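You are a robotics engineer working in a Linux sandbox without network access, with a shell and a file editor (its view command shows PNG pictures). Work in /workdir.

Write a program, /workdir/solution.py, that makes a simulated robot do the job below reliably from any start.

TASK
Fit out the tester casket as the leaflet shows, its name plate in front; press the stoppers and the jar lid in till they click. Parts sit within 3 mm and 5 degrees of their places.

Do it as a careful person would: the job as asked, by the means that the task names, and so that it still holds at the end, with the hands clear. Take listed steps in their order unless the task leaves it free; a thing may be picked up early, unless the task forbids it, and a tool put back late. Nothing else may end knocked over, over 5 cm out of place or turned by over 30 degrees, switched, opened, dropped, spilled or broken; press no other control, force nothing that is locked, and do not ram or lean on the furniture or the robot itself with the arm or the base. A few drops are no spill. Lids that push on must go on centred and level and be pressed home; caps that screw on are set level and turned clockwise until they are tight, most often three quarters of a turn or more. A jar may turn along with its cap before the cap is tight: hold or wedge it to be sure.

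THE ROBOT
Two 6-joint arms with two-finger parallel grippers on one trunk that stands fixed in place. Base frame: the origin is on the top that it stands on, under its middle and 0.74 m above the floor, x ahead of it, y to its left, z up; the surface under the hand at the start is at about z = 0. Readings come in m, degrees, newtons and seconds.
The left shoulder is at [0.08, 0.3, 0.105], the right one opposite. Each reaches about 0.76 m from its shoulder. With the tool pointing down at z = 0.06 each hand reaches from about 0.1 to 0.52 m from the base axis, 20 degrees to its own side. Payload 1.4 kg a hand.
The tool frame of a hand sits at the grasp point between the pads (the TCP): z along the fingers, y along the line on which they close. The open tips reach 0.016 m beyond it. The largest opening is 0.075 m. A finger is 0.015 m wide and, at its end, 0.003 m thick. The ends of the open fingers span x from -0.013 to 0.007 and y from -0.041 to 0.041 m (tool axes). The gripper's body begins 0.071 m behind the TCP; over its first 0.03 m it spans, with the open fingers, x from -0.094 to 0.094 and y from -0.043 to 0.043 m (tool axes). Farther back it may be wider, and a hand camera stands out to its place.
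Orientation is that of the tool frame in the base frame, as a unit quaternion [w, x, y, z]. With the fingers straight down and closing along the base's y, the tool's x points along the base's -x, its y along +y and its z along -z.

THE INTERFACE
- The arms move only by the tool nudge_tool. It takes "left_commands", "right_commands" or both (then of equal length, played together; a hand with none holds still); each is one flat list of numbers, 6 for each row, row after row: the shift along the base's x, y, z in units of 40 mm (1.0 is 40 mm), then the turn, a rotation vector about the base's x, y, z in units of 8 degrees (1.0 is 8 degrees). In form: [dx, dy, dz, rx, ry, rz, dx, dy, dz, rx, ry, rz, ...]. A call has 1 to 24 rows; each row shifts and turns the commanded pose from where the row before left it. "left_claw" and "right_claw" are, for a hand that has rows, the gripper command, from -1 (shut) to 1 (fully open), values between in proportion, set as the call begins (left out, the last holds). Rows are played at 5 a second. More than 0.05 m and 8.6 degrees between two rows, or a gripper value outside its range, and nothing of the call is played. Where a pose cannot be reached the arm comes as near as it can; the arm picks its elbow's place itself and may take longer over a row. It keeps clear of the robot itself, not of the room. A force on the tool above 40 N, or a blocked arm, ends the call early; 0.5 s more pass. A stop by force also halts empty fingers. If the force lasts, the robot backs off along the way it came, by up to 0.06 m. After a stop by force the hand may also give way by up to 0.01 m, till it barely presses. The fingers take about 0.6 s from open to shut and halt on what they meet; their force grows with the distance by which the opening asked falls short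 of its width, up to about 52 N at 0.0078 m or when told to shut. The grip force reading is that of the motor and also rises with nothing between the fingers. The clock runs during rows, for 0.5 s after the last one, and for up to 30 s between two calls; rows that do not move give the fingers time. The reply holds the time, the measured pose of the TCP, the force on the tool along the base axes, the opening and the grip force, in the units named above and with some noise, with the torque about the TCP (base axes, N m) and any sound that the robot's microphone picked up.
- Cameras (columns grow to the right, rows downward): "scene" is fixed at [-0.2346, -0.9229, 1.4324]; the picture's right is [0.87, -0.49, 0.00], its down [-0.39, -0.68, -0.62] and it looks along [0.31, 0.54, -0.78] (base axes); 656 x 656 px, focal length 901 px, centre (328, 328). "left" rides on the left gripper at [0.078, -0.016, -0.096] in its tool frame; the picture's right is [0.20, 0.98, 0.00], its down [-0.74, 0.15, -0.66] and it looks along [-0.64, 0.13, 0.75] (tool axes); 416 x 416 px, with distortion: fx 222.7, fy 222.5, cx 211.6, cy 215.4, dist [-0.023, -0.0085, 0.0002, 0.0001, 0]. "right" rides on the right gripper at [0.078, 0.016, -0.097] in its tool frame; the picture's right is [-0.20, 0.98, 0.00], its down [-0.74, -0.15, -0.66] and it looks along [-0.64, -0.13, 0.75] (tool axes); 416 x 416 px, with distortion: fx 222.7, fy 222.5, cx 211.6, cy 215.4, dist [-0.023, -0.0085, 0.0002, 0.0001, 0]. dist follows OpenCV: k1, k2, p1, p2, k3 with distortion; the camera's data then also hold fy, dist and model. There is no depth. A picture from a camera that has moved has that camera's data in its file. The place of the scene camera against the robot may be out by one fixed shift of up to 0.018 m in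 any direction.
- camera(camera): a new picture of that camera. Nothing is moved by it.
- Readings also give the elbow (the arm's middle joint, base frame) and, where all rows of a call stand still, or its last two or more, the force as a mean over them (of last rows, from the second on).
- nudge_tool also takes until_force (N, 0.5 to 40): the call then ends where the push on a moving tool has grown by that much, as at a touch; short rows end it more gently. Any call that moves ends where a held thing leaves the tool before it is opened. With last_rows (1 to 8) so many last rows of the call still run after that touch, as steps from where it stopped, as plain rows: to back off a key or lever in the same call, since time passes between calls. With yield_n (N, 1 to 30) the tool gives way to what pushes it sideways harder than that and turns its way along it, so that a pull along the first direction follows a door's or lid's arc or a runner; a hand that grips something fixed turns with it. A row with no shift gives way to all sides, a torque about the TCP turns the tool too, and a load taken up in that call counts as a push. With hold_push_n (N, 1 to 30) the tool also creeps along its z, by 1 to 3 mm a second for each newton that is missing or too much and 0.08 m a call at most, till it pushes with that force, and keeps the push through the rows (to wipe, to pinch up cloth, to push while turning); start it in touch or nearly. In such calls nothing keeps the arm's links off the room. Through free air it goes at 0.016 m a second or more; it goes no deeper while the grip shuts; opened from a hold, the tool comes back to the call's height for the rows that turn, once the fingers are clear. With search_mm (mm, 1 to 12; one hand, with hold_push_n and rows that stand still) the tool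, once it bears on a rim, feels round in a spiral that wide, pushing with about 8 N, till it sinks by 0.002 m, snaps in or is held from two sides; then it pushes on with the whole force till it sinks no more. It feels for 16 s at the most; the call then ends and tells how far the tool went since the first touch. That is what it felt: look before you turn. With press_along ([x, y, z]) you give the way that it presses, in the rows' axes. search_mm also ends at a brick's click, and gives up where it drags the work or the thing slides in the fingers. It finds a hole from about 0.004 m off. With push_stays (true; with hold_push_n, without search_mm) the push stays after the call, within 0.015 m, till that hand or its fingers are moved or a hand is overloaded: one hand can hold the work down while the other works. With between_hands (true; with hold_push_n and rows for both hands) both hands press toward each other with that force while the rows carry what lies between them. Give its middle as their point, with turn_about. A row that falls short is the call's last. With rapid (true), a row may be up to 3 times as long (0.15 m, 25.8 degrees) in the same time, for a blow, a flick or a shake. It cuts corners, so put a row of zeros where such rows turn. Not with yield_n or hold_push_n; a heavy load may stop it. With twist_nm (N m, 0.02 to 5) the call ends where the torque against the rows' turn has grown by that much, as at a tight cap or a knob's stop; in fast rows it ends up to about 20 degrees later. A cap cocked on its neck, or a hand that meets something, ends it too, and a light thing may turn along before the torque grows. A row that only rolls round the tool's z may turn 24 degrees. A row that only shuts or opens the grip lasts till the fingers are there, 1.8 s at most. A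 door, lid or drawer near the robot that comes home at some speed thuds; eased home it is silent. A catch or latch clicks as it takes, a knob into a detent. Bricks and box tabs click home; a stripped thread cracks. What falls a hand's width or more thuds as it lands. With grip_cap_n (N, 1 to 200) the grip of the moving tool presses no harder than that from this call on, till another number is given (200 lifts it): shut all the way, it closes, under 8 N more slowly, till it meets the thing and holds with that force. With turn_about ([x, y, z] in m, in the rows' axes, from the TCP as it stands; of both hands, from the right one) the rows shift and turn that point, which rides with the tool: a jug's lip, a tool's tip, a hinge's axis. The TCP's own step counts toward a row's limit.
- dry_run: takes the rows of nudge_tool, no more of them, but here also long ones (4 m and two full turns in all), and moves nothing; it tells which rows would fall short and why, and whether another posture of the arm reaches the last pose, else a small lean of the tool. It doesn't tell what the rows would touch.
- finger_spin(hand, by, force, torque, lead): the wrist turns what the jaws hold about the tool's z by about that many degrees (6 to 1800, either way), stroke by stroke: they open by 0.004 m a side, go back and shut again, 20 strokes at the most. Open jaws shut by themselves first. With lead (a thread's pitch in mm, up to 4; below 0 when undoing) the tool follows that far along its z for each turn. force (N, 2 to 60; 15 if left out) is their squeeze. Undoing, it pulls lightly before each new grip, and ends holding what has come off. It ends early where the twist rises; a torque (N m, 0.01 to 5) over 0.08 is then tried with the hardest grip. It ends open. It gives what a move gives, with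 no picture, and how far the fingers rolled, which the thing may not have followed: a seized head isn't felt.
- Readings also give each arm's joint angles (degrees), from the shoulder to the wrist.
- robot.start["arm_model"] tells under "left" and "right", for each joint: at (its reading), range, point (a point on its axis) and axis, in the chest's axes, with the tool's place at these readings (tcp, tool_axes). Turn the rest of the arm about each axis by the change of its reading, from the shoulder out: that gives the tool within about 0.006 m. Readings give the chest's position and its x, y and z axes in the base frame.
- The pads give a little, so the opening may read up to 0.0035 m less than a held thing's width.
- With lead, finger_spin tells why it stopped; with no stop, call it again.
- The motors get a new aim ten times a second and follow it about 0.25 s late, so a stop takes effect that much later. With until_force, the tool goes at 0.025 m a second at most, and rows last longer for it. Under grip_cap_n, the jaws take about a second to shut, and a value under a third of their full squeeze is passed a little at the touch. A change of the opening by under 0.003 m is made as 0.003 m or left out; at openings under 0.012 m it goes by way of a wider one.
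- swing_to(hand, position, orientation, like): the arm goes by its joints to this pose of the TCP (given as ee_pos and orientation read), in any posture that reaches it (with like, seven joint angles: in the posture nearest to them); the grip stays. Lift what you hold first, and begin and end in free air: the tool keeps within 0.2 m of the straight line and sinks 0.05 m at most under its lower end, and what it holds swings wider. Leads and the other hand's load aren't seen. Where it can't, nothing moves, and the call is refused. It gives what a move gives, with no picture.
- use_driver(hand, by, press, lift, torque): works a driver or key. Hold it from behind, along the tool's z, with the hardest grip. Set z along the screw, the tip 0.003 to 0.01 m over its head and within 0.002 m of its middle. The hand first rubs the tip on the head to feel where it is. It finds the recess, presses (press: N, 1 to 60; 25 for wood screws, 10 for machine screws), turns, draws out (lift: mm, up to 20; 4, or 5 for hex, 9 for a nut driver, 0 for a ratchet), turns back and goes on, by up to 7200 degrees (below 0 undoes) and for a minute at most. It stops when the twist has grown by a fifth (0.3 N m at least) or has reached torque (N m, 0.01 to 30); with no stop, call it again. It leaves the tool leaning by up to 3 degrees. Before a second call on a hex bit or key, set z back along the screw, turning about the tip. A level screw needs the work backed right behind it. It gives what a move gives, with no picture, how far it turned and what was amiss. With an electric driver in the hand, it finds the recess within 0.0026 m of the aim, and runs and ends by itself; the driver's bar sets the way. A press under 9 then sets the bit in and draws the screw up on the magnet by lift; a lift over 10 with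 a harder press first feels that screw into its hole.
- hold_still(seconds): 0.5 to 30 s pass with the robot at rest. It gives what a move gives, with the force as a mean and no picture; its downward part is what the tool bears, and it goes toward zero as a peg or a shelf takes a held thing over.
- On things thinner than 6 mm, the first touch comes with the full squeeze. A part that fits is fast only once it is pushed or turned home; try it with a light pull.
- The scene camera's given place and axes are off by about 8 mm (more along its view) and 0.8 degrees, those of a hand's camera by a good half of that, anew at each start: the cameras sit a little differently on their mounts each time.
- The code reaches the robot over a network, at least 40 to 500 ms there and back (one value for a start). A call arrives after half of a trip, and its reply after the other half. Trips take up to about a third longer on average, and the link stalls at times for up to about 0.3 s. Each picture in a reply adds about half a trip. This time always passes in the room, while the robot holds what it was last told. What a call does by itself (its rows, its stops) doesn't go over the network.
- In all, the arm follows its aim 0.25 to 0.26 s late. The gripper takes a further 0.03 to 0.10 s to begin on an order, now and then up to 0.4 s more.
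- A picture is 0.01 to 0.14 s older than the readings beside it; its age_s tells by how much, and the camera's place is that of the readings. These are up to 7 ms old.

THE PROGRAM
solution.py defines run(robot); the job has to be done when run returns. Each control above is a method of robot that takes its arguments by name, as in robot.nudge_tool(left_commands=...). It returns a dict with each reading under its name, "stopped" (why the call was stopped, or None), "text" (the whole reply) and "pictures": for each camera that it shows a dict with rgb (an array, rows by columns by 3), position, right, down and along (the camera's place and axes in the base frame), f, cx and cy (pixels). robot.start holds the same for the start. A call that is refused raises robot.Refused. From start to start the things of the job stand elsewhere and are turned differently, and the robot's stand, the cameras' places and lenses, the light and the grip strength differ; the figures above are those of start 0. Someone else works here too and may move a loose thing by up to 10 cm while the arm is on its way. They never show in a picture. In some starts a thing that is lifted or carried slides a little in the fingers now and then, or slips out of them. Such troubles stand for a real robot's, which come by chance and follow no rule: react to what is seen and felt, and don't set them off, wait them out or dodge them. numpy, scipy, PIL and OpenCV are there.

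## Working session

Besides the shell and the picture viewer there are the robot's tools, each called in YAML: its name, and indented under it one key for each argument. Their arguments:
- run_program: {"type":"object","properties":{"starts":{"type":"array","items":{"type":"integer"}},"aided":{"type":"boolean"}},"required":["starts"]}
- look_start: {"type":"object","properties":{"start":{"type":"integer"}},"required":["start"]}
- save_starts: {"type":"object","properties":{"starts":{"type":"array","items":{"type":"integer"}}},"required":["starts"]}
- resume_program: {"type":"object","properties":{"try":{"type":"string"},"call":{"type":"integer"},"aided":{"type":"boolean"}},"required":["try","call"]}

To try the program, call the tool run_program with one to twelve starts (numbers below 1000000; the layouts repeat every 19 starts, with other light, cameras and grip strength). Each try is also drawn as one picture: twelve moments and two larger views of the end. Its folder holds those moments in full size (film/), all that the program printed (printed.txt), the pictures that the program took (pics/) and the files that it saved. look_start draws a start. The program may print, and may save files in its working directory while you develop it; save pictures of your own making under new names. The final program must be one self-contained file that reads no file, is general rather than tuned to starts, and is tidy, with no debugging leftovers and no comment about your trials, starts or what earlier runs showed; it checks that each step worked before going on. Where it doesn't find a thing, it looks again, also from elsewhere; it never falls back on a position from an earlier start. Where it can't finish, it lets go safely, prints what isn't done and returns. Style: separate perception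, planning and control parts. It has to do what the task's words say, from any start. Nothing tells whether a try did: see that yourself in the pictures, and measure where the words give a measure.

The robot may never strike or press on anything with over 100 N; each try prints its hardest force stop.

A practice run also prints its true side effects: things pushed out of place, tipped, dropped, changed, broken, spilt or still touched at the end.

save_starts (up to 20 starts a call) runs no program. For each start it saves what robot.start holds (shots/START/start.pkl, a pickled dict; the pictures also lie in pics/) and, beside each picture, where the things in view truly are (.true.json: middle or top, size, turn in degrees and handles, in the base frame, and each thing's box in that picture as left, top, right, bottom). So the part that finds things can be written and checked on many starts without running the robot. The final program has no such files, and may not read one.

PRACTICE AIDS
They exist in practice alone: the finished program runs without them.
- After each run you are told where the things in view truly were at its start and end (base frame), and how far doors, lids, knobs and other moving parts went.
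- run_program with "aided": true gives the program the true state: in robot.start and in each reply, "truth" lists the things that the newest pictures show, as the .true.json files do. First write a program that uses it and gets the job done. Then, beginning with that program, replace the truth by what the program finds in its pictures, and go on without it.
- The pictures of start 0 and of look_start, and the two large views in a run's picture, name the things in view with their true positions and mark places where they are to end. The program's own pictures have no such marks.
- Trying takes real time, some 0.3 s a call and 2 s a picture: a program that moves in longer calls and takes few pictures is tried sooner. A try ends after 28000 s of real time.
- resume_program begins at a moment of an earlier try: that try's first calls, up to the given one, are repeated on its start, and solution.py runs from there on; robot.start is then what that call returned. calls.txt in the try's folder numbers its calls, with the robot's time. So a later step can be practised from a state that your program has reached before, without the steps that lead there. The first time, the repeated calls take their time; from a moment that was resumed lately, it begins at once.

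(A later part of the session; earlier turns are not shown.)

```bash
cd /workdir && cat src/q_job.py
```

```text
# ======================================================================================
# Control: the job
# ======================================================================================


@dataclass(eq=False)
class Step:
    """One step of the leaflet: which part goes where, against the casket or against the part that it closes."""

    part: str
    place: np.ndarray
    host: str = None
    mouth: float = RIM - FLOOR  # how far above its place the part meets the opening

    def __str__(self):
        return self.part + (f" of the {self.host}" if self.host else "")


def cell(column, row):
    return upwards(FLOOR) @ at(42 * column - 63, 42 * row - 21, 0)


CELLS = {"funnel": cell(3, 0), "jar": cell(3, 1),
         "blue decanter": cell(2, 1), "green decanter": cell(1, 1), "red decanter": cell(0, 1),
         "white decanter": cell(2, 0), "yellow decanter": cell(1, 0), "purple decanter": cell(0, 0)}
STEPS = ([Step("long divider", upwards(FLOOR))]
         + [Step("short divider", upwards(FLOOR) @ at(x, 0, 0) @ turn("z", 90)) for x in (0, -42, 42)]
         + [Step(name, place) for name, place in CELLS.items()]
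         + [Step("stopper", at(0, 0, 51.5), f"{colour} decanter", 11.5 * MM)
            for colour in ("white", "yellow", "purple", "blue", "green", "red")]
         + [Step("lid", at(0, 0, 49), "jar", 6.5 * MM)])


class Job:
    """Goes through the leaflet, and picks up again after a mishap."""

    ATTEMPTS = 4
    HEADROOM = 20 * MM

    def __init__(self, robot):
        self.rig = Rig(robot)
        self.bench, self.planner = self.rig.bench, self.rig.planner
        self.lookout = Lookout(self.rig)
        self.hands = Hands(self.rig, self.lookout)
        self.put_in = {}
        self.to_do = [("finding the parts", self.lookout.get_bearings), ("name plate to the front", self.place_casket)]
        self.to_do += [(str(step), self.fit, step) for step in STEPS] + [("the last look", self.inspect)]

    def _take_for(self, things, goal, rise=RISE):
        """Get one of the things in hand in a grasp that suits the goal, by way of the table if need be."""
        stops = 0
        for _ in range(10):
            self.lookout.search(things if all(thing.pose is None for thing in things) else [])
            move = self.planner.plan_any([thing for thing in things if thing.pose is not None], goal, rise, eager=stops > 0)
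            note("plan", move.thing.name, move.side, move.cost, move.final, "tilt", move.grasp.tilt, move.thing.pose[:2, 3], move.end[:2, 3])  # DEV
            if self.hands.take(move):
                self.hands.lift()
                if move.final or goal is None:
                    return move
                self._put_aside(move)
                things, stops = [move.thing] + [thing for thing in things if thing is not move.thing], stops + 1
        raise Trouble(f"the {things[0].name} was not picked up")

    def _put_aside(self, move):
        rest = HANDLING[move.thing.shape].rest
        self.hands.set_down(move.end @ invert(rest), rest, move.twins[1])

    def place_casket(self):
        """Stand the casket between the arms with its name plate to the robot."""
        casket = self.bench.casket
        for _ in range(self.ATTEMPTS):
            spot, in_the_way = self.planner.casket_spot()
            for thing in in_the_way:
                self._put_aside(self._take_for([thing], None))
            self._put_aside(self._take_for([casket], spot))
            self.lookout.face_plate([view for _ in self.lookout.both_sides() for view in self.lookout.calibrate(4)])
            miss = to_twist(invert(spot) @ casket.pose)
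            note("casket", miss / np.repeat([MM, DEG], 3))  # DEV
            if np.linalg.norm(miss[:2]) < 0.03 and abs(miss[5]) < 4 * DEG:
                self.planner.reserved.clear()
                return
        raise Trouble("the casket did not come to stand right")

    def _goal(self, step):
        host = self.bench.fitted(step.host) if step.host else self.bench.casket
        if host is None:
            raise Stuck(f"the {step.host} is not in")
        return host.pose @ step.place

    def _look_over(self, step, height, twin):
        """Carry the held part over its place, drawn back so as not to hide a host, and measure casket, host and grip."""
        rig, hold = self.rig, self.rig.hold
        for _ in range(3):
            over = upwards(height) @ self._goal(step) @ twin @ hold.grip
            tools = [over @ at(0, 0, -back) for back in (45, 25) if step.host]
            tool = next((tool for tool in tools if rig.can_pass([tool], rig.arm.opening, hold.thing)), over)
            self.hands.carry(tool @ invert(hold.grip))
            view = rig.look()
            self.lookout.measure_grip(view)
            if self.lookout.measure(view, self.bench.casket, 3, 1.5):
                if step.host:
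                    self.lookout.measure(view, self.bench.fitted(step.host), 1.0, 1)
                    rig.arm.glide(over)
                return self._goal(step) @ twin
            self.lookout.find_again(self.bench.casket)
        raise Trouble("the casket was not seen")

    def _bring_in(self, step, height, twin):
        """Work the held part into its opening, with a new look after each miss."""
        for left in reversed(range(self.ATTEMPTS + 2)):
            try:
                pose = self._look_over(step, height, twin)
                if step.host:
                    return self.hands.enter(pose, step.mouth, 1.5 * MM)
                return self.hands.seat(pose) if step.part in CELLS else Slotting(self.rig, pose).run()
            except Trouble as trouble:
                note("TROUBLE", trouble)  # DEV
                if not left or not self.hands.still_holding():
                    raise
                self.hands.back_off()

    def _leave_in(self, step, proud=0.0):
        """Let go of the held part, which may stand proud of its place, and see that it stays there."""
        part, pose = self.rig.hold.thing, self.rig.held_pose
        self.hands.let_go()
        part.stance = upwards(FLOOR + proud + (step.place[2, 3] if step.host else 0))
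        part.pose = flattened(pose) @ part.stance
        part.place, self.put_in[step] = invert(self.bench.casket.pose) @ part.pose, part
        self._check(step)

    def _check(self, step):
        part = self.put_in[step]
        if not self.lookout.check(part):
            del self.put_in[step]
            self.lookout.find_again(part)
            raise Trouble(f"the {step} is not where it was put")
        note("in", str(step), to_twist(invert(self._goal(step)) @ part.pose)[:3] / MM)  # DEV

    def _press_home(self, step):
        part = self.put_in[step]
        move = self.planner.regrip(part)
        note("regrip", move.side, move.cost, move.grasp.tilt)  # DEV
        if not self.hands.take(move):
            if part.place is None:
                del self.put_in[step]
            raise Trouble(f"the {step} has moved")
        self.hands.press(upwards(self._goal(step)[2, 3] - part.pose[2, 3]) @ part.pose @ move.twins[0])
        self._leave_in(step)

    def fit(self, step):
        if step not in self.put_in:
            height = step.mouth + self.HEADROOM
            move = self._take_for(self.bench.loose(step.part), self._goal(step), height)
            self._bring_in(step, height, move.twins[1])
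            self._leave_in(step, step.mouth - 4 * MM if step.host else 0.0)
        if step.host:
            self._press_home(step)

    def inspect(self):
        """A last look at the parts that show from above; one that has gone missing is put in again."""
        for step in STEPS:
            if step not in self.put_in:
                self.fit(step)
        self.lookout.look_at(self.bench.casket.pose[:2, 3], Lookout.NEAR)
        for step in STEPS:
            if step.host or step.part == "funnel":
                self._check(step)

    def _recover(self):
        """Get the hand empty and clear, and learn where what it held has got to."""
        hold = self.rig.hold
        if hold is None:
            self.hands.back_off()
        elif hold.thing.place is not None:
            self.hands.let_go()
        elif self.hands.still_holding():
            self.hands.back_off()
            self.hands.set_down(hold.thing_was @ invert(hold.thing.stance), hold.thing.stance, hold.move.twins[0])
        else:
            hold.thing.pose = self.rig.held_pose
            self.hands.let_go()
            self.lookout.find_again(hold.thing)

    def _persist(self, action, *arguments):
        for left in reversed(range(self.ATTEMPTS)):
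            try:
                return action(*arguments)
            except Trouble as trouble:
                note("TROUBLE", trouble)  # DEV
                with contextlib.suppress(Trouble):
                    self._recover()
                if not left:
                    raise

    def carry_on(self):
        try:
            while self.to_do:
                note("STEP", self.to_do[0][0], self)  # DEV
                self._persist(*self.to_do[0][1:])
                del self.to_do[0]
        except Trouble as trouble:
            print(f"Stopped: {trouble}. Not done: {', '.join(name for name, *_ in self.to_do)}.")
        with contextlib.suppress(Trouble):
            if self.rig.hold:
                self.hands.let_go()
            self.rig.park()


def run(robot):
    Job(robot).carry_on()
```

```bash
cd /workdir && cat src/p_hand.py
```

```text
# ======================================================================================
# Control: handling the parts
# ======================================================================================


class Hands:
    """Picks things up, carries them and puts them in. Poses of a held thing are those of its move's twin."""

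    SCATTER = lattice(np.arange(-4, 4.1, 0.5), np.arange(-4, 4.1, 0.5), [0])  # where an opening may truly be
    WIGGLES = (0, 0, 0, 2, -2, 0, -2, 2)  # the turn for each try to find it

    def __init__(self, rig, lookout):
        self.rig, self.lookout, self.bench = rig, lookout, rig.bench

    def _bring(self, pose, stride=0.004):
        self.rig.arm.glide(pose @ self.rig.hold.grip, stride)

    def _offset(self, pose):
        """Where the held thing's foot is against a pose."""
        return apply(invert(pose), self.rig.held_pose[:3, 3])

    def still_holding(self):
        width = self.rig.hold.move.grasp.width
        return max(width - 5 * MM, 0.2 * width) < self.rig.arm.opening < width + 4 * MM

    def _sighted(self, view, move, slack, twist):
        """Measure the move's thing in the view; whether it is there and the grasp still fits."""
        thing = move.thing
        if view and not self.lookout.measure(view, thing, slack, twist):
            if thing.place is None or not self.lookout.check(thing):
                self.lookout.find_again(thing)
            return False
        tool = thing.pose @ move.twins[0] @ move.grasp.tool
        return self.rig.can_pass([upwards(RISE) @ tool, tool], move.opening, thing)

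    def take(self, move):
        """Close the fingers on the move's thing. False if it was not as planned for, and has been measured anew."""
        rig, thing, grip = self.rig, move.thing, move.twins[0] @ move.grasp.tool
        rig.use(move.side)
        arm, loose = rig.arm, thing.place is None
        if loose and not self._sighted(self.lookout.look_at(thing.middle[:2], Lookout.NEAR), move, 5, 5):
            return False
        arm.grip(min(move.opening, arm.asked_opening))
        rig.hover(upwards(RISE) @ thing.pose @ grip)
        arm.grip(move.opening)
        if not self._sighted(rig.look(), move, 1.3, 1.5):
            return False
        arm.glide(upwards(0.6 * RISE) @ thing.pose @ grip)
        arm.glide(thing.pose @ grip, 0.005)
        arm.settle(thing.pose @ grip)
        miss = to_twist(invert(thing.pose @ grip) @ arm.tool)
        note("took", thing.name, miss / np.repeat([MM, DEG], 3))  # DEV
        if np.linalg.norm(miss[:3]) > 4.5 * MM:
            self.back_off()
            return False
        arm.grip(0)
        grip = move.grasp.closed @ from_twist(miss * [1, 0, 1, 0, 1, 0])
        rig.hold = Hold(move, grip, grip)
        note("width", arm.opening / MM)  # DEV
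        if not self.still_holding():
            self.let_go()
        return rig.hold is not None

    def lift(self, height=RISE):
        arm, hold = self.rig.arm, self.rig.hold
        arm.force, arm.force_point = -HANDLING[hold.thing.shape].weight, apply(invert(hold.grip), hold.thing.shape.middle)
        self._bring(upwards(height) @ self.rig.held_pose, 0.006)

    def back_off(self):
        """After a mishap, stop pushing and rise clear of what the hand was at."""
        self.rig.arm.relax()
        with contextlib.suppress(Trouble):
            if self.rig.hold:
                self.lift(np.clip(RIM + 20 * MM - self.rig.held_pose[2, 3], 15 * MM, 50 * MM))
            else:
                self.rig.arm.glide(upwards(RISE) @ self.rig.arm.tool)

    def carry(self, pose):
        self.rig.hover(pose @ self.rig.hold.grip)
        if not self.still_holding():
            raise Trouble(f"the {self.rig.hold.thing.name} slipped out")

    def let_go(self):
        arm, opening = self.rig.arm, self.rig.hold.move.opening
        arm.relax()
        self.rig.hold = None
        arm.grip(opening)
        arm.glide(upwards(RISE) @ arm.tool, 0.007)

    def set_down(self, move):
        """Put the held thing on the table at the move's end."""
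        thing, pose = move.thing, move.end @ move.twins[1]
        self.carry(upwards(RISE) @ pose)
        self.lookout.measure_grip(self.rig.look())
        self._bring(upwards(6 * MM) @ pose, 0.007)
        self._bring(upwards(-3 * MM) @ pose, 0.002)
        off = apply(self.rig.held_pose, thing.shape.middle) - apply(pose, thing.shape.middle)
        note("set down", thing.name, off / MM)  # DEV
        self.let_go()
        thing.pose, thing.stance, thing.fallen = shift(off * [1, 1, 0]) @ move.end, move.stance, False

    def _probe(self, aim, mouth, depth):
        """From just over a mouth that lies so far above the aim, lower the held part by up to the depth; gives how deep it got."""
        grip = self.rig.hold.grip
        self.rig.arm.settle(upwards(mouth + 3 * MM) @ aim @ grip, invert(grip)[:3, 3], 0.6 * MM)
        self._bring(upwards(mouth - depth) @ aim, 0.002)
        return mouth - self._offset(aim)[2]

    def _rise_from_rim(self, aim, mouth, depth):
        """The part bears on a rim at what seems that depth, which tells how high it sits between the pads."""
        hold = self.rig.hold
        hold.grip, hold.closed_on = upwards(1 * MM - depth) @ hold.grip, upwards(1 * MM - depth) @ hold.closed_on
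        self._bring(upwards(mouth + 5 * MM) @ aim)

    def _aims(self, pose):
        """Where to try for an opening: each time where it most likely is, given where the part has missed it."""

        def catch(place):
            return np.exp(-((self.SCATTER - place) ** 2).sum(-1) / (1.4 * MM) ** 2)

        belief = catch(0) ** 0.4
        for wiggle in self.WIGGLES:
            yield pose @ shift(self.SCATTER[(catch(self.SCATTER[:, None]) @ belief).argmax()]) @ turn("z", wiggle)
            belief = belief * (1 - 0.9 * catch(self._offset(pose) * [1, 1, 0]))
        raise Trouble(f"the {self.rig.hold.thing.name} did not go in")

    def seat(self, pose):
        """Stand the held part in its cell."""
        for aim in self._aims(pose):
            depth = self._probe(aim, RIM - FLOOR, 9 * MM)
            note("entered", self._offset(pose) / MM, depth / MM)  # DEV
            if depth > 4.5 * MM:
                break
            self._rise_from_rim(aim, RIM - FLOOR, depth)
        for beyond in (1.5, 4, 8):
            self._bring(upwards(-beyond * MM) @ aim)
            note("seated", self._offset(pose) / MM)  # DEV
            if self._offset(pose)[2] < max(beyond - 1, 1.5) * MM:
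                return
        raise Trouble(f"the {self.rig.hold.thing.name} did not reach the floor")

    def plug(self, pose, mouth, beside):
        """Feel how high the rim is, that far beside the opening, then set the held plug into it."""
        rig, reach = self.rig, self.rig.reach
        aims = pose @ turn("z", np.arange(0, 360, 45)) @ shift(beside, 0, 0) @ turn("z", -np.arange(0, 360, 45))
        tools = upwards(mouth) @ aims @ rig.hold.grip
        aim = aims[reach.risk(tools[:, None], rig.arm.opening, rig.obstacles(), least=-0.01).argmin()]
        depth = self._probe(aim, mouth, 4.5 * MM)
        note("rim", self._offset(pose) / MM, depth / MM)  # DEV
        self._rise_from_rim(aim, mouth, depth)
        for aim in self._aims(pose):
            depth = self._probe(aim, mouth, 7 * MM)
            note("entered", self._offset(pose) / MM, depth / MM)  # DEV
            if depth > 3 * MM:
                return
            self._bring(upwards(mouth + 5 * MM) @ aim)

    def press(self, pose):
        """Push the held part home, harder step by step, till it has clicked."""
        arm, grip = self.rig.arm, self.rig.hold.grip
        aim, heard = shift(self.rig.held_pose[:3, 3] * [1, 1, 0] - pose[:3, 3] * [1, 1, 0]) @ pose, len(arm.sounds)
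        arm.force_point = invert(grip)[:3, 3]
        for arm.force in range(3, 31, 3):
            clicked = arm.clicked(heard)
            arm.follow(np.array([aim @ grip] * 2))
            note("press", arm.force, self._offset(pose) / MM, arm.reading("ft_force"), arm.sounds[-1])  # DEV
            if clicked:
                break
        for _ in range(2):
            arm.relax()
        note("pressed", self._offset(pose) / MM)  # DEV
        if not arm.clicked(heard):
            raise Trouble(f"the {self.rig.hold.thing.name} did not click")


class Slotting:
    """Feels a divider into its grooves: the lower corner by the camera first, then the other, then down.

    Its state is five numbers in mm: how far each lower corner is aside, how deep each is under the
    rim, and how far the first one is along, towards its groove's end.
    """

    ASIDE, DEEP, ALONG = 0, 2, 4
    CAUGHT = 3.0

    def __init__(self, rig, pose):
        self.rig, self.rim = rig, upwards(RIM - FLOOR) @ pose
        self.half, self.near = rig.hold.thing.shape.blocks[0, 3] / MM, np.sign(rig.hold.grip[0, 0])
        self.corner = apply(invert(rig.hold.grip), [self.near * self.half * MM, 0, 0])
        self.aim = self.felt

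    @property
    def felt(self):
        ends = np.outer([1, -1], [self.near * self.half * MM, 0, 0])
        corners = apply(invert(self.rim) @ self.rig.held_pose, ends) / MM
        return np.r_[corners[:, 1], -corners[:, 2], self.near * corners[0, 0] - self.half]

    def _tool(self, state):
        aside, other_aside, deep, other_deep, along = state
        slant = self.near / (2 * self.half) / DEG
        return (self.rim @ at(self.near * (self.half + along), aside, -deep) @ turn("z", slant * (aside - other_aside))
                @ turn("y", slant * (deep - other_deep)) @ at(-self.near * self.half, 0, 0) @ self.rig.hold.grip)

    def _go(self, state, rows=4):
        self.rig.arm.follow(np.array([self._tool(step) for step in np.linspace(self.aim, state, rows + 1)[1:]]))
        self.aim = np.array(state, float)
        note("slot", self.aim, self.felt)  # DEV

    def _slide(self, corner, along):
        """Draw a corner that bears on the rim across its groove, to and fro and ever wider, till it drops in."""
        for goal in (0.8, -0.8, 1.8, -1.8):
            way = np.sign(goal)
            for _ in range(8):
                felt = self.felt
                if not along[0] < felt[self.ALONG] < along[1] or felt[self.DEEP:self.DEEP + corner].min(initial=9) < self.CAUGHT:
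                    raise Trouble("the divider strayed from its groove")
                if felt[self.DEEP + corner] > self.CAUGHT:
                    return
                if way * felt[self.ASIDE + corner] > abs(goal):
                    break
                self._go(self.aim + 2 * way * np.eye(5)[self.ASIDE + corner])
        raise Trouble("the divider did not find its groove")

    def _first_corner(self):
        self.aim = np.array([0, 0, -2, -14, -1.4])
        for _ in range(4):
            self.rig.arm.settle(self._tool(self.aim), self.corner, 0.7 * MM)
            self._go([0, 0, 5.5, -6.5, -1.4], 5)
            if -2.7 < self.felt[self.ALONG] < 0.3:
                break
            self._go([0, 0, -2, -14, -1.4], 2)
        self._slide(0, (-3, 0.8))
        aside = self.felt[self.ASIDE]
        self._go([aside, aside, 6.5, -5.5, 3])

    def _second_corner(self):
        aside = self.felt[self.ASIDE]
        self._go([aside, aside, 8.5, 6, 3], 6)
        self._slide(1, (-1.6, 4))

    def _down(self):
        asides = self.felt[:2]
        self._go([*asides, 9, 9, 0.5])
        for along in (0.5, -3, 4, -6, 7, 0.5):
            depth = min(self.felt[2:4].mean() + 8, 33)
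            self._go([*asides, depth, depth, along])
            while depth < 33 and self.felt[2:4].mean() > depth - 5:
                depth = min(depth + 8, 33)
                self._go([*asides, depth, depth, 0])
            if self.felt[2:4].mean() > 28.5:
                return
        raise Trouble("the divider did not go down")

    def run(self):
        self._first_corner()
        self._second_corner()
        self._down()
```

```bash
cd /workdir && cat src/a_base.py src/b_shapes.py
```

```text
"""Fit out the tester casket as its leaflet shows, name plate towards the robot.

The file has four parts:
  geometry    frames, the arm's kinematics and the sizes of the parts
  perception  pictures, edge models, the calibration of the arms, finding the parts
  planning    clearances, grasps, places and paths
  control     moving the arms, and the steps of the job
Lengths are in metres and angles in degrees, but for twists, which hold radians.
"""
import contextlib
import copy
import itertools
from dataclasses import dataclass, field

import cv2
import numpy as np
from scipy import ndimage
from scipy.sparse.csgraph import dijkstra
from scipy.spatial.transform import Rotation

# ======================================================================================
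# Geometry
# ======================================================================================

MM = 0.001
DEG = np.pi / 180
UP = np.array([0.0, 0.0, 1.0])
SIDES = {"left": 1, "right": -1}
ARM_BASES = {side: np.array([0.06, 0.3 * sign, 0.105]) for side, sign in SIDES.items()}


def note(*items):  # DEV
    pass  # DEV


def unit(v):
    return v / (np.linalg.norm(v, axis=-1, keepdims=True) + 1e-12)


def wrap(angle, period=360.0):
    return (angle + period / 2) % period - period / 2


def heading(v):
    return np.arctan2(v[..., 1], v[..., 0]) / DEG


def shift(*offset):
    """The frame of a pure shift, from three numbers or from an array of vectors."""
    offset = np.asarray(offset[0] if len(offset) == 1 else offset, float)
    frame = np.zeros(offset.shape[:-1] + (4, 4)) + np.eye(4)
    frame[..., :3, 3] = offset
    return frame


def at(x, y, z):
    """The frame of a shift in mm."""
    return shift(x * MM, y * MM, z * MM)


def upwards(height):
    return shift(0, 0, height)


def turn(axis, angle):
    """The frame of a turn about 'x', 'y' or 'z'; the angle may be an array."""
    angle = np.asarray(angle, float) * DEG
    i, j = {"x": (1, 2), "y": (2, 0), "z": (0, 1)}[axis]
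    frame = np.zeros(angle.shape + (4, 4)) + np.eye(4)
    frame[..., i, i] = frame[..., j, j] = np.cos(angle)
    frame[..., j, i] = np.sin(angle)
    frame[..., i, j] = -np.sin(angle)
    return frame


def on_table(x, y, yaw=0.0, z=0.0):
    return shift(x, y, z) @ turn("z", yaw)


def invert(frame):
    result = np.zeros_like(frame) + np.eye(4)
    result[..., :3, :3] = np.swapaxes(frame[..., :3, :3], -1, -2)
    result[..., :3, 3] = -np.einsum("...ji,...j->...i", frame[..., :3, :3], frame[..., :3, 3])
    return result


def apply(frame, points):
    """Points (n by 3, or one) carried by a frame, or by each of an array of frames."""
    points = np.asarray(points, float)
    if points.ndim == 1:
        return frame[..., :3, :3] @ points + frame[..., :3, 3]
    return points @ np.swapaxes(frame[..., :3, :3], -1, -2) + frame[..., None, :3, 3]


def from_twist(twist):
    twist = np.asarray(twist, float)
    frame = shift(twist[..., :3])
    frame[..., :3, :3] = Rotation.from_rotvec(twist[..., 3:]).as_matrix()
    return frame


def to_twist(frame):
    return np.concatenate([frame[..., :3, 3], Rotation.from_matrix(frame[..., :3, :3]).as_rotvec()], -1)


def about(point, motion):
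    """The motion with its turn centred on the point."""
    return shift(point) @ motion @ shift(-np.asarray(point))


def between(start, end, count):
    """Frames along the straight way from start (left out) to end."""
    step = to_twist(invert(start) @ end)
    return start @ from_twist(np.linspace(0, 1, count + 1)[1:, None] * step)


def tilt_of(frame):
    return np.arccos(np.clip(frame[..., 2, 2], -1, 1)) / DEG


def spread(x, y, z, rx, ry, rz):
    """The covariance of a twist from its standard deviations in mm and degrees."""
    return np.diag(np.array([x * MM, y * MM, z * MM, rx * DEG, ry * DEG, rz * DEG]) ** 2)


def carried(covariance, frame):
    """The covariance of a twist about this frame, for a twist about the frame that it is given in."""
    adjoint = np.kron(np.eye(2), frame[:3, :3])
    adjoint[:3, 3:] = np.cross(frame[:3, 3], frame[:3, :3].T).T
    return adjoint @ covariance @ adjoint.T


FINGERS_DOWN = turn("y", 180)


class Linkage:
    """Kinematics of one arm. Joints: swing, shoulder, elbow, pitch, side, roll."""

    FOOT, UPPER, FORE, WRIST = 0.02, 0.264, np.hypot(0.245, 0.06), 0.074
    CRANK = np.arctan2(0.06, 0.245) / DEG
    HAND = np.array([0.044, 0.0, 0.1663])
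    LOW = np.array([-148.0, -88.0, 2.0, -88.0, -88.0, -118.0])
    HIGH = np.array([148.0, 118.0, 175.0, 88.0, 88.0, 118.0])

    def __init__(self, base):
        self.base = np.asarray(base, float)

    def links(self, q):
        """The frames of the shoulder, the elbow, the wrist and the hand's root."""
        swing, shoulder, elbow, pitch, side, roll = np.moveaxis(np.asarray(q, float), -1, 0)
        upper = shift(self.base) @ turn("z", swing) @ shift(self.FOOT, 0, 0) @ turn("y", shoulder)
        fore = upper @ shift(0, 0, self.UPPER) @ turn("y", elbow - self.CRANK)
        wrist = fore @ shift(0, 0, self.FORE) @ turn("y", pitch + self.CRANK - 180)
        hand = wrist @ shift(0, 0, -self.WRIST) @ turn("x", side) @ turn("z", roll) @ FINGERS_DOWN
        return upper, fore, wrist, hand

    def forward(self, q):
        return self.links(q)[3] @ shift(self.HAND)

    def inverse(self, tool):
        """Joint angles for tool poses; a pose out of reach gives an elbow beyond its range."""
        root = apply(tool, -self.HAND) - self.base
        swing = heading(root)
        rest = turn("z", -swing) @ tool @ FINGERS_DOWN
        pitch = np.arctan2(rest[..., 0, 2], rest[..., 2, 2])
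        side = -np.arcsin(np.clip(rest[..., 1, 2], -1, 1))
        roll = np.arctan2(rest[..., 1, 0], rest[..., 1, 1])
        out = np.hypot(root[..., 0], root[..., 1]) - self.FOOT + self.WRIST * np.sin(pitch)
        up = root[..., 2] + self.WRIST * np.cos(pitch)
        cosine = (out**2 + up**2 - self.UPPER**2 - self.FORE**2) / (2 * self.UPPER * self.FORE)
        bend = np.arccos(np.clip(cosine, -1, 1))
        lean = np.arctan2(out, up) - np.arctan2(self.FORE * np.sin(bend), self.UPPER + self.FORE * np.cos(bend))
        elbow = bend / DEG + self.CRANK
        wrist = 180 + (pitch - lean) / DEG - elbow
        return np.stack([swing, lean / DEG, np.where(cosine < 1, elbow, -90), wrist, side / DEG, roll / DEG], -1)

    def margin(self, q):
        """Degrees left to the nearest joint end; a nearly straight elbow counts as one."""
        ends = np.minimum(q - self.LOW, self.HIGH - q).min(-1)
        return np.minimum(ends, q[..., 2] - self.CRANK - 12)

    def torques(self, q, force, point):
        """Joint torques from a force on the hand at a point (both in the base frame)."""
        upper, fore, wrist, hand = self.links(q)
        axes = np.stack([upper[..., :3, 1] * 0 + UP, upper[..., :3, 1], fore[..., :3, 1], wrist[..., :3, 1],
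                         wrist[..., :3, 0], -hand[..., :3, 2]], -2)
        pivots = np.stack([upper[..., :3, 3] * 0 + self.base] + [f[..., :3, 3] for f in (upper, fore, wrist, hand, hand)], -2)
        return (axes * np.cross(np.asarray(point)[..., None, :] - pivots, force)).sum(-1)

    def weight_torques(self, q):
        upper, fore, wrist, hand = self.links(q)
        torques = self.torques(q, -9.8 * UP, apply(hand, [0.015, 0, 0.04]))
        torques[..., :2] += self.torques(q, -13 * UP, fore[..., :3, 3])[..., :2]
        torques[..., :3] += self.torques(q, -9.8 * UP, wrist[..., :3, 3])[..., :3]
        return torques
# ======================================================================================
# Geometry: the shapes of the parts and of the hand (sizes in mm)
# ======================================================================================


def stroke(*corners, step=2.5):
    """Edge points (place and direction) along the lines from corner to corner."""
    points = []
    for start, end in zip(np.array(corners[:-1], float), np.array(corners[1:], float)):
        length = np.linalg.norm(end - start)
        trim = min(0.3, 2.0 / length)
        shares = np.linspace(trim, 1 - trim, max(1, int(length / step)))[:, None]
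        points.append(np.c_[(start + shares * (end - start)) * MM, np.tile(unit(end - start), (len(shares), 1))])
    return np.vstack(points)


def rectangle(half_x, half_y, z):
    return [(sx * half_x, sy * half_y, z) for sx, sy in ((1, 1), (-1, 1), (-1, -1), (1, -1), (1, 1))]


def box_edges(half_x, half_y, height, step=2.5):
    foot, top = rectangle(half_x, half_y, 0), rectangle(half_x, half_y, height)
    return np.vstack([stroke(*corners, step=step) for corners in [foot, top, *zip(foot[:4], top)]])


def block(half_x, half_y, bottom, top, x=0.0, y=0.0, rounding=0.0):
    return np.array([x, y, (bottom + top) / 2, half_x, half_y, (top - bottom) / 2, rounding]) * MM


def drum(radius, bottom, top):
    return block(radius, radius, bottom, top, rounding=radius)


def crossed(blocks, eye, points, margin):
    """Whether the sight lines from the eye to the points pass through any of the blocks."""
    rays = 1 / (points - eye + 1e-9)[:, None]
    middle, half = (blocks[:, :3] - eye) * rays, np.abs((blocks[:, 3:6] + margin) * rays)
    enter, leave = (middle - half).max(-1), (middle + half).min(-1)
    return ((enter < leave) & (enter < 1) & (leave > 0)).any(1)


class Shape:
    """A solid that stands on z = 0: blocks that cover it, and the edges that a picture shows of it.

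    A turned part has a profile of (radius, z), from the bottom up and over the top inwards;
    creases are the corners of the profile that show as rings even where they are no outline.
    With a bevel, the lines are the edges of the first block, rounded by that radius, and show only as outlines.
    """

    def __init__(self, blocks, lines=np.zeros((0, 6)), profile=(), creases=(), bevel=0.0):
        self.blocks, self.lines, self.bevel = np.array(blocks), lines, bevel * MM
        self.profile, self.creases = np.array(profile, float) * MM, creases
        signs = np.array(list(itertools.product((-1, 1), repeat=3)))
        self.corners = (self.blocks[:, None, :3] + self.blocks[:, None, 3:6] * signs).reshape(-1, 3)
        self.middle = (self.corners.min(0) + self.corners.max(0)) / 2
        self.radius = np.linalg.norm(self.corners - self.middle, axis=1).max()
        grid = np.array(list(itertools.product(np.linspace(-1, 1, 5), (-1, 0, 1), (-1, 1))))
        skin = (self.blocks[:, None, :3] + self.blocks[:, None, 3:6] * grid).reshape(-1, 3)
        self.skin = skin[self.distance(skin) < 1.5 * MM]

    def distance(self, points):
        """How far points (in the shape's frame) are outside it."""
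        beyond = np.abs(points[..., None, :] - self.blocks[:, :3]) - self.blocks[:, 3:6]
        x, y, z = beyond[..., 0] + self.blocks[:, 6], beyond[..., 1] + self.blocks[:, 6], beyond[..., 2]
        flat = np.hypot(np.maximum(x, 0), np.maximum(y, 0)) + np.minimum(np.maximum(x, y), 0) - self.blocks[:, 6]
        return (np.hypot(np.maximum(flat, 0), np.maximum(z, 0)) + np.minimum(np.maximum(flat, z), 0)).min(-1)

    def edges(self, eye):
        """The edge points that can be seen from the eye (in the shape's frame)."""
        edges = np.vstack([self._bevelled(eye) if self.bevel else self.lines, *self._outline(eye)])
        square = self.blocks[self.blocks[:, 6] < self.blocks[:, 3] / 2]
        hidden = crossed(square, eye, edges[:, :3], -0.9 * MM)
        if len(self.profile):
            steps = np.array([1.5, 3, 5, 8, 12, 17, 24, 34])[:, None, None] * MM
            probes = edges[:, :3] + steps * unit(eye - edges[:, :3])
            outer = self.profile[:self.profile[:, 1].argmax() + 1]
            radii = np.interp(probes[..., 2], outer[:, 1], outer[:, 0], left=0, right=0)
            hidden |= (np.hypot(probes[..., 0], probes[..., 1]) < radii - 0.25 * MM).any(0)
        return edges[~hidden]

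    def _bevelled(self, eye):
        points, along = self.lines[:, :3], self.lines[:, 3:]
        outward = np.sign(points - self.blocks[0, :3]) * (np.abs(along) < 0.5)
        across = unit(np.cross(along, points - eye))
        share = (across * outward).sum(1, keepdims=True)
        return np.c_[points + self.bevel * (across * np.sign(share) - outward), along][np.abs(share[:, 0]) > 0.95]

    def _outline(self, eye):
        away, towards = np.hypot(eye[0], eye[1]) + 1e-9, np.arctan2(eye[1], eye[0])

        def facing(index, angles):
            (r0, z0), (r1, z1) = self.profile[index:index + 2]
            return (z1 - z0) * (away * np.cos(angles - towards) - r0) - (r1 - r0) * (eye[2] - z0) > 0

        for index, ((r0, z0), (r1, z1)) in enumerate(zip(self.profile[:-1], self.profile[1:])):
            cosine = (r0 + (r1 - r0) * (eye[2] - z0) / (z1 - z0)) / away if z1 > z0 else 2
            for angle in towards + np.arccos(cosine) * np.array([1, -1]) if abs(cosine) < 1 else ():
                outward = np.array([np.cos(angle), np.sin(angle), 0])
                yield stroke((r0 * outward + z0 * UP) / MM, (r1 * outward + z1 * UP) / MM, step=1.5)
            if index:
                angles = np.linspace(0, 2 * np.pi, int(r0 / (0.25 * MM)), endpoint=False)
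                below, above = facing(index - 1, angles), facing(index, angles)
                angles = angles[below | above if index in self.creases else below != above]
                cos, sin = np.cos(angles), np.sin(angles)
                yield np.c_[r0 * cos, r0 * sin, z0 + 0 * cos, -sin, cos, 0 * cos]


def panel(half_length, slots=()):
    """A divider, with slots in its top edge."""
    stops = [-half_length] + [slot + side * 2.35 for slot in slots for side in (-1, 1)] + [half_length]
    lines = [stroke((-half_length, y, 0), (half_length, y, 0), step=4) for y in (-2, 2)]
    lines += [stroke((x, y, 0), (x, y, 30), step=6) for x in (-half_length, half_length) for y in (-2, 2)]
    lines += [stroke((x0, y, 30), (x1, y, 30)) for x0, x1 in zip(stops[::2], stops[1::2]) for y in (-2, 2)]
    lines += [stroke((x, -2.6, 30), (x, 2.6, 30), step=1) for x in stops]
    return Shape([block(half_length, 2, 0, 30)], np.vstack(lines))


FLOOR, RIM = 10.5 * MM, 41 * MM
CASKET = Shape([block(93, 51, 0, 11)] + [block(93, 5.5, 0, 41, y=y) for y in (-45.5, 45.5)]
               + [block(5.5, 51, 0, 41, x=x) for x in (-87.5, 87.5)],
               np.vstack([box_edges(93, 51, 41, step=3.5), stroke(*rectangle(82, 40, 41), step=3.5)]))
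LONG_DIVIDER, SHORT_DIVIDER = panel(85.5, (-42, 0, 42)), panel(43.5)
DECANTER = Shape([block(17.5, 17.5, 0, 45, rounding=2), drum(11.5, 45, 49), drum(9.5, 49, 63)],
                 box_edges(16.8, 16.8, 44.5, step=2),
                 [(11.7, 46), (9, 49), (9, 60), (9.6, 61), (9.6, 63), (5.8, 63), (5.5, 58)], creases=(5,), bevel=1.5)
JAR = Shape([drum(17.5, 0, 56)], profile=[(0, 0), (17.7, 0), (17.7, 55), (15.8, 55), (15.8, 45)], creases=(3,))
FUNNEL = Shape([drum(17.5, 0, 8), drum(14, 8, 16), drum(9, 16, 26), drum(4, 26, 56)],
               profile=[(0, 0), (17.7, 0), (17.7, 3), (4, 27.5), (2.7, 55.7), (0, 55.7)], creases=(4,))
LID = Shape([drum(17.5, 0, 13), drum(6, 13, 27)],
            profile=[(0, 8), (17.6, 8), (17.6, 9), (6, 13), (6, 24.2), (4, 26.2), (0, 26.7)])
STOPPER = Shape([drum(5.5, 0, 11.5), drum(9, 11.5, 26), drum(7, 26, 32), drum(3, 32, 38.5)],
                profile=[(0, 0), (3.9, 0), (5.3, 2), (5.3, 11.4), (8.4, 11.4), (8.4, 25), (6.5, 29.5), (2.3, 34.5),
                         (0.5, 38.5)], creases=(3,))

DIVIDER_RACK = Shape([block(104, 60, 0, 18)], box_edges(104, 60, 18, step=5))
STOPPER_RACK = Shape([block(126, 19, 0, 20)], box_edges(126, 19, 20, step=5))
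LEAFLET = Shape([block(80 - 0.29 * low, 215, low, high, x=80 + 0.29 * low)
                 for low, high in itertools.pairwise((0, 20, 50, 90, 140, 200, 270))],
                stroke((60, 212, 104), (0, 212, 0), (0, -212, 0), (60, -212, 104), step=5))
ARM_FOOT = Shape([block(38, 102, 0, 6), drum(42, 0, 130)])
POLE = Shape([drum(56, 0, 60), drum(30, 60, 200)])

# Room that a hand has to keep out of: round the robot's own parts, and where things may be that are not found yet.
ROUND_FOOT = Shape([block(52, 116, 0, 42, rounding=20), drum(50, 0, 150)])
ROUND_POLE = Shape([drum(58, 0, 60), drum(52, 60, 400)])
ROUND_PARKED_ARM = Shape([drum(70, 0, 480), block(150, 90, 110, 480, x=130)])
OVER_TABLE = Shape([block(450, 700, 0, 66, x=300)])
BEFORE_LEAFLET = Shape([block(200, 420, 0, 400, x=650)])
BACK_WALL = Shape([block(50, 800, 0, 800, x=750)])

# Cuts through a finger: z, the x of its heel, and the y of its inner and outer face less half the opening.
FINGER_CUTS = np.array([(15.5, -3.5, -0.15, 2.4), (-14, -29.8, 0.6, 7.6), (-29, -46, 1.4, 13.9), (-42, -68, 2.2, 19.4),
                        (-51, -98, 2.8, 24.5), (-68, -98, 3.5, 25)])
FINGER_FRONT = 6.4
FINGER_CORNERS = np.array([[(x, y, z) for x in (heel, FINGER_FRONT) for y in (inner, outer)]
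                           for z, heel, inner, outer in FINGER_CUTS])
FINGER_EDGES = np.vstack([stroke(*FINGER_CORNERS[:2, 0], step=2), stroke(*FINGER_CORNERS[:4, 3], step=2)])
FINGER_SKIN = np.vstack([FINGER_CORNERS[0] * MM] + [
    stroke(*(share * FINGER_CORNERS[:, face] + (1 - share) * FINGER_CORNERS[:, face + 2]), step=step)[:, :3]
    for face in (0, 1) for share, step in ((0, 7), (0.35, 12), (0.7, 12), (1, 7))])
HAND_BODY = Shape([block(54, 62, -100, -66, x=-44)])
HAND_BALLS = np.array([(x, y, -84, 19) for x in (-80, -44, -8) for y in (-40, 0, 40)]
                      + [(-44, 0, -115, 32), (-44, 0, -145, 32), (-44, 0, -175, 40), (10, 0, -120, 12),
                         (35, 0, -116, 16), (60, 0, -112, 20)]) * MM


def both_fingers(points, opening):
    """Points (or edge points) of one finger, laid out for both in the tool's frame."""
    points = points + np.eye(points.shape[-1])[1] * opening / 2
    return np.concatenate([points, points * np.tile([1, -1, 1], points.shape[-1] // 3)])
```

```bash
cd /workdir && cat src/c_vision.py src/e_bench.py
```

```text
# ======================================================================================
# Perception: pictures and edge fitting
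# ======================================================================================


class View:
    """One picture with its lens and the camera's pose as far as it is known."""

    DIRECTIONS = 12

    def __init__(self, picture):
        self.rgb = np.asarray(picture["rgb"])
        self.focal = np.array([picture["f"], picture.get("fy", picture["f"])], float)
        self.centre = np.array([picture["cx"], picture["cy"]]) - 0.5
        self.distortion = np.array(picture.get("dist", np.zeros(5)), float)
        self.pose = shift(picture["position"])
        axes = np.c_[picture["right"], picture["down"], picture["along"]]
        self.pose[:3, :3] = Rotation.from_matrix(axes).as_matrix()
        self.smooth = cv2.GaussianBlur(self.rgb.astype(np.float32), (0, 0), 0.55)
        self.dim = 0.15 * float(np.median(self.smooth)) + 5
        self.clear = np.zeros(self.rgb.shape[:2], bool)
        self.clear[3:-3, 3:-3] = True
        self.posture = self.table_colour = self._distances = None

    @property
    def eye(self):
        return self.pose[:3, 3]

    def project(self, points):
        local = (points - self.eye) @ self.pose[:3, :3]
        depth = np.maximum(local[..., 2], 1e-3)
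        x, y = local[..., 0] / depth, local[..., 1] / depth
        k1, k2, p1, p2 = self.distortion[:4]
        r2 = np.minimum(x * x + y * y, 2.5)
        gain = 1 + r2 * (k1 + k2 * r2)
        flat = np.stack([x * gain + 2 * p1 * x * y + p2 * (r2 + 2 * x * x),
                         y * gain + 2 * p2 * x * y + p1 * (r2 + 2 * y * y)], -1)
        return flat * self.focal + self.centre

    def rays(self, pixels):
        lens = np.array([[self.focal[0], 0, self.centre[0]], [0, self.focal[1], self.centre[1]], [0, 0, 1]])
        flat = cv2.undistortPoints(np.array(pixels, float).reshape(-1, 1, 2), lens, self.distortion)[:, 0]
        return np.c_[flat, np.ones(len(flat))] @ self.pose[:3, :3].T

    def at_height(self, pixels, z):
        rays = self.rays(pixels)
        return self.eye + rays * (z - self.eye[2]) / np.minimum(rays[:, 2:], -1e-3)

    def lookup(self, image, pixels):
        """The image's values at the nearest pixels."""
        index = np.clip(np.rint(pixels), 0, len(self.clear) - 1).astype(int)
        return image[index[..., 1], index[..., 0]]

    def colours(self, pixels):
        grid = pixels.astype(np.float32).reshape(len(pixels), -1, 2)
        values = cv2.remap(self.smooth, grid, None, cv2.INTER_CUBIC, borderMode=cv2.BORDER_REPLICATE)
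        return np.maximum(values, 0).reshape(pixels.shape[:-1] + (3,))

    def outline(self, points, margin):
        """The pixels that a convex body covers."""
        mask = np.zeros(self.clear.shape, np.uint8)
        points = points[unit(points - self.eye) @ self.pose[:3, 2] > 0.1]
        if len(points):
            hull = cv2.convexHull(np.rint(self.project(points)).astype(np.int32))
            cv2.polylines(cv2.fillPoly(mask, [hull], 1), [hull], True, 1, 2 * margin + 1)
        return mask > 0

    def cover_hand(self, tool, opening):
        for piece in both_fingers(np.concatenate([FINGER_CORNERS[:-1], FINGER_CORNERS[1:]], 1) * MM, opening):
            self.clear &= ~self.outline(apply(tool, piece), 2)
        self.clear &= ~self.outline(apply(tool, HAND_BODY.corners), 4)
        self.clear[345:] = False

    def edge_distances(self):
        """For each direction, the distance of every pixel from an edge that runs that way."""
        if self._distances is None:
            image = cv2.GaussianBlur(np.log(self.smooth + self.dim), (0, 0), 0.6)
            gx, gy = cv2.Sobel(image, cv2.CV_32F, 1, 0) / 8, cv2.Sobel(image, cv2.CV_32F, 0, 1) / 8
            even, odd = (gx * gx - gy * gy).mean(2), 2 * (gx * gy).mean(2)
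            angle, strength = np.arctan2(odd, even) / 2, np.sqrt(np.hypot(even, odd))
            rows, columns = np.indices(angle.shape, np.float32)
            ridge = strength > 0.03
            for sign in (1, -1):
                ridge &= strength >= cv2.remap(strength, columns + sign * np.cos(angle),
                                               rows + sign * np.sin(angle), cv2.INTER_LINEAR)
            layers = [ridge & (np.cos(2 * (angle - k * np.pi / self.DIRECTIONS)) > 0.8) for k in range(self.DIRECTIONS)]
            self._distances = np.stack([cv2.distanceTransform((~layer).astype(np.uint8), cv2.DIST_L2, 3)
                                        for layer in layers])
        return self._distances


@dataclass
class Fit:
    """A model laid on a picture."""

    pose: np.ndarray
    information: np.ndarray  # what the picture alone tells about a twist of the pose
    support: float  # the share of the visible edge points that lie on an edge
    count: int  # how many edge points were visible
    surprise: float  # how far the pose is from the expected one, in standard deviations
    tint: float = 1.0  # how well the colours inside the edges are the thing's

    @property
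    def merit(self):
        """Near 1 for a thing that is plainly there, under 0.5 for one that is not."""
        return self.support * min(1.0, self.count / 22) * min(1.0, self.tint / 0.35)


def edge_pixels(view, edges, poses):
    """Where edge points fall in the picture, and the edges' normals there."""
    pixels = view.project(apply(poses, edges[:, :3]))
    along = unit(view.project(apply(poses, edges[:, :3] + 2e-4 * edges[:, 3:6])) - pixels)
    return pixels, along[..., ::-1] * [-1, 1]


def rough_scores(view, edges, poses, blur):
    """How well each of many poses puts the edges on like-directed edges of the picture."""
    pixels, normals = edge_pixels(view, edges, poses)
    layer = np.rint(heading(normals) / 180 * view.DIRECTIONS).astype(int) % view.DIRECTIONS
    index = np.clip(np.rint(pixels), 0, len(view.clear) - 1).astype(int)
    near = np.exp(-0.5 * (view.edge_distances()[layer, index[..., 1], index[..., 0]] / blur) ** 2)
    return np.where(view.clear[index[..., 1], index[..., 0]], near, 0.35).mean(-1)


def seek_edges(view, pixels, normals, reach):
    """Offsets along the normals to the likeliest edge, and its contrast."""
    steps = np.arange(-reach - 1, reach + 1.01, 0.5)
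    line = pixels[:, None] + steps[:, None] * normals[:, None]
    sideways = (normals[:, ::-1] * [1, -1])[:, None]
    profile = view.colours(np.stack([line - sideways, line, line + sideways], 2)).mean(2)
    change = profile[:, 2:] - profile[:, :-2]
    slope = np.linalg.norm(change, axis=-1)
    contrast = np.linalg.norm(change / (profile[:, 1:-1] + view.dim), axis=-1)[:, 1:-1]
    before, middle, after = slope[:, :-2], slope[:, 1:-1], slope[:, 2:]
    contrast = contrast * ((middle >= before) & (middle > after))
    offsets = steps[2:-2] + 0.25 * (before - after) / np.minimum(before - 2 * middle + after, -1e-6)
    best = np.arange(len(pixels)), (np.sqrt(contrast) * np.exp(-0.5 * (steps[2:-2] / reach) ** 2)).argmax(1)
    return np.clip(offsets[best], -reach - 1, reach + 1), contrast[best]


def refine(view, model, expected, covariance, start=None, reaches=(3, 2, 1.5, 1.5)):
    """Pull a model onto the picture's edges. model(pose) gives its visible edge points."""
    twist = np.zeros(6) if start is None else start.copy()
    stiffness = np.linalg.inv(covariance)
    nudges = np.vstack([np.zeros(6), 1e-5 * np.eye(6)])
    for reach in reaches:
        pose = expected @ from_twist(twist)
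        edges = model(pose)
        edges = edges[view.lookup(view.clear, view.project(apply(pose, edges[:, :3])))]
        if len(edges) < 8:
            return Fit(expected, np.zeros((6, 6)), 0.0, len(edges), 0.0)
        pixels, normals = edge_pixels(view, edges, pose)
        offsets, contrast = seek_edges(view, pixels, normals, reach)
        found = pixels + offsets[:, None] * normals
        trust = np.clip(contrast / 0.08 - 0.4, 0, 1) * min(1.0, 60 / len(edges)) / (reach / 3) ** 2
        for _ in range(3):
            trial = view.project(apply(expected @ from_twist(twist + nudges), edges[:, :3]))
            misses = ((trial - found) * normals).sum(-1)
            slopes = (misses[1:] - misses[0]).T / 1e-5
            weights = trust / (1 + (misses[0] * 2.5 / reach) ** 2) ** 2
            information = slopes.T @ (slopes * weights[:, None])
            twist -= np.linalg.solve(information + stiffness, slopes.T @ (weights * misses[0]) + stiffness @ twist)
    support = np.mean((np.abs(misses[0]) < 0.8) & (contrast > 0.05))
    return Fit(expected @ from_twist(twist), information, support, len(edges), np.sqrt(twist @ stiffness @ twist))


def locate(view, model, expected, covariance, tint=None, samples=2400, keep=4):
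    """Search all round the expected pose, then refine the best few guesses. tint(poses) rates their colours."""
    edges = model(expected)
    if len(edges) < 8:
        return Fit(expected, np.zeros((6, 6)), 0.0, 0, 0.0)
    edges = edges[np.linspace(0, len(edges) - 1, min(80, len(edges))).astype(int)]
    random, root = np.random.default_rng(0), np.linalg.cholesky(covariance)
    guesses = np.zeros((1, 6))
    for scatter, blur, share in ((1.2, 2.2, 1.0), (0.3, 1.5, 0.5), (0.1, 1.2, 0.25)):
        guesses = np.repeat(guesses, int(samples * share) // len(guesses), 0)
        guesses = guesses + scatter * random.normal(size=guesses.shape)
        poses = expected @ from_twist(guesses @ root.T)
        scores = rough_scores(view, edges, poses, blur) + (0.4 * tint(poses) if tint else 0)
        guesses = guesses[np.argsort(0.003 * (guesses**2).sum(1) - scores)[:30]]
    fits = [refine(view, model, expected, covariance, start) for start in [*(guesses[:keep] @ root.T), None]]
    for fit in fits if tint else ():
        fit.tint = tint(fit.pose)
    return max(fits, key=lambda fit: fit.support * min(1.0, fit.count / 30) + 0.4 * fit.tint - 0.004 * fit.surprise**2)
# ======================================================================================
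# Perception: measuring a thing whose place is roughly known
# ======================================================================================

UPRIGHT = np.eye(4)
IN_DIVIDER_RACK = at(0, 0, 7)
IN_STOPPER_RACK = at(0, 0, 9)
LYING_STOPPER = at(0, 0, 9) @ turn("y", -90) @ at(0, 0, -18)

# Ranges of hue, saturation and value, in a picture that is balanced on the table's colour.
TABLE_COLOUR = np.array([1.08, 1.05, 0.87])
PAINTS = {
    "red": ((-14, 11), (0.5, 2), (0.35, 9)), "green": ((100, 175), (0.2, 2), (0.2, 9)),
    "blue": ((200, 246), (0.25, 2), (0.2, 9)), "purple": ((250, 305), (0.18, 2), (0.2, 9)),
    "yellow": ((37, 62), (0.58, 2), (0.45, 9)), "white": ((-180, 400), (-1, 0.125), (0.62, 9)),
    "gold": ((35, 64), (0.5, 2), (0.4, 9)), "copper": ((14, 33), (0.48, 2), (0.35, 9)),
    "dark": ((-180, 400), (-1, 2), (-1, 0.47)), "rosewood": ((-25, 21), (0.25, 0.75), (0.1, 1.3)),
    "wood": ((22, 42), (0.33, 0.7), (0.25, 9)), "pale": ((33, 46), (0.3, 0.58), (0.6, 9)),
}
COLOURS = ("red", "green", "blue", "purple", "yellow", "white")


def rings(*circles):
    """Points round circles that are given as (radius, z) in mm."""
    return np.array([(radius * np.cos(angle), radius * np.sin(angle), z)
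                     for radius, z in circles for angle in np.arange(45, 405, 45) * DEG]) * MM


def lattice(xs, ys, zs):
    return np.array(list(itertools.product(xs, ys, zs)), float) * MM


# Points just inside a part that show its paint (None is the colour in its name).
MARKS = {
    LONG_DIVIDER: [("pale", lattice(range(-78, 79, 12), [0], [29.5]))],
    SHORT_DIVIDER: [("pale", lattice(range(-39, 40, 6), [0], [29.5]))],
    DECANTER: [(None, np.vstack([lattice((-14, 0, 14), (-14, 0, 14), (4, 23, 42)), rings((7, 53), (7.5, 61))]))],
    JAR: [("dark", rings((5, 54), (11, 54)))],
    FUNNEL: [("copper", np.vstack([rings((15, 2), (9, 13), (3, 25)), lattice([0], [0], range(30, 55, 3))]))],
    LID: [("white", rings((15, 8.5), (9, 10), (3.5, 22)))],
    STOPPER: [("gold", rings((6.5, 13.5), (6.5, 23), (2.5, 31))), ("white", rings((2.5, 3)))],
}


def flattened(frame):
    return on_table(frame[0, 3], frame[1, 3], heading(frame[:3, 0]))


@dataclass(eq=False)
class Thing:
    """Something on the table. Its stance is its pose against its spot on the table's plane."""

    name: str
    shape: Shape
    pose: np.ndarray = None  # None while it has not been found
    stance: np.ndarray = field(default_factory=lambda: UPRIGHT)
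    place: np.ndarray = None  # its pose against the casket, once it is in there
    fallen: bool = False  # whether it came to rest by itself, so that its stance is known but roughly

    @property
    def spot(self):
        return flattened(self.pose @ invert(self.stance))

    @property
    def middle(self):
        return apply(self.pose, self.shape.middle)


def in_front(view, thing, others):
    """Those of the others that may stand between the camera and the thing."""
    way, result = thing.middle - view.eye, []
    for other in others:
        share = np.clip((other.middle - view.eye) @ way / (way @ way), 0, 1)
        miss = np.linalg.norm(other.middle - view.eye - share * way)
        if other is not thing and miss < other.shape.radius + thing.shape.radius:
            result.append(other)
    return result


def unhidden(view, points, others):
    """Which of the points lie in the clear part of the picture, with none of the others before them."""
    seen = view.lookup(view.clear, view.project(points))
    for other in others:
        local = invert(other.pose)
        seen[seen] = ~crossed(other.shape.blocks, apply(local, view.eye), apply(local, points[seen]), -0.5 * MM)
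    return seen


def model_of(view, thing, others):
    """A function from the thing's pose to its edge points that can be seen in the view."""
    others = in_front(view, thing, others)

    def model(pose):
        edges = thing.shape.edges(apply(invert(pose), view.eye))
        return edges[unhidden(view, apply(pose, edges[:, :3]), others)]

    return model


def painted(view, paint):
    """How well each pixel has the paint."""
    balanced = (view.smooth / view.table_colour * TABLE_COLOUR).astype(np.float32)
    hue, saturation, value = cv2.split(cv2.cvtColor(balanced, cv2.COLOR_RGB2HSV))
    match = np.ones_like(hue)
    for level, (low, high), soft in zip((wrap(hue - 145) + 145, saturation, value), PAINTS[paint], (4, 0.05, 0.1)):
        match *= np.clip(0.5 + np.minimum(level - low, high - level) / soft, 0, 1)
    return match


def tint_of(view, thing, others):
    """A function from poses near the thing's own to the share of its visible marks that show their paint."""
    marks = [(painted(view, paint or thing.name.split()[0]),
              points[unhidden(view, apply(thing.pose, points), in_front(view, thing, others))])
             for paint, points in MARKS.get(thing.shape, ())]

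    def tint(poses):
        total = sum(view.lookup(paint, view.project(apply(poses, points))).sum(-1) for paint, points in marks)
        return (total + 0.5) / (sum(len(points) for _, points in marks) + 1)

    return tint


def measure(view, thing, others, slack=3.0, twist=3.0):
    """Fit a thing at rest that may be some mm (slack) and degrees (twist) from where it is believed."""
    doubt = carried(spread(slack, slack, 0.8, 0.3, 0.3, twist), invert(thing.stance))
    return locate(view, model_of(view, thing, others), thing.spot @ thing.stance, doubt, tint_of(view, thing, others))


def measure_held(view, thing, others, pinch):
    """Fit a thing that is pinched at that frame of its own; a round neck lets it turn between the pads."""
    doubt = carried(spread(1.5, 0.5, 0.7, 0.4, 0.4, 0.7), pinch) + spread(0, 0, 0, 0, 0, 3 * (thing.shape is DECANTER))
    return locate(view, model_of(view, thing, others), thing.pose, doubt, tint_of(view, thing, others))
```

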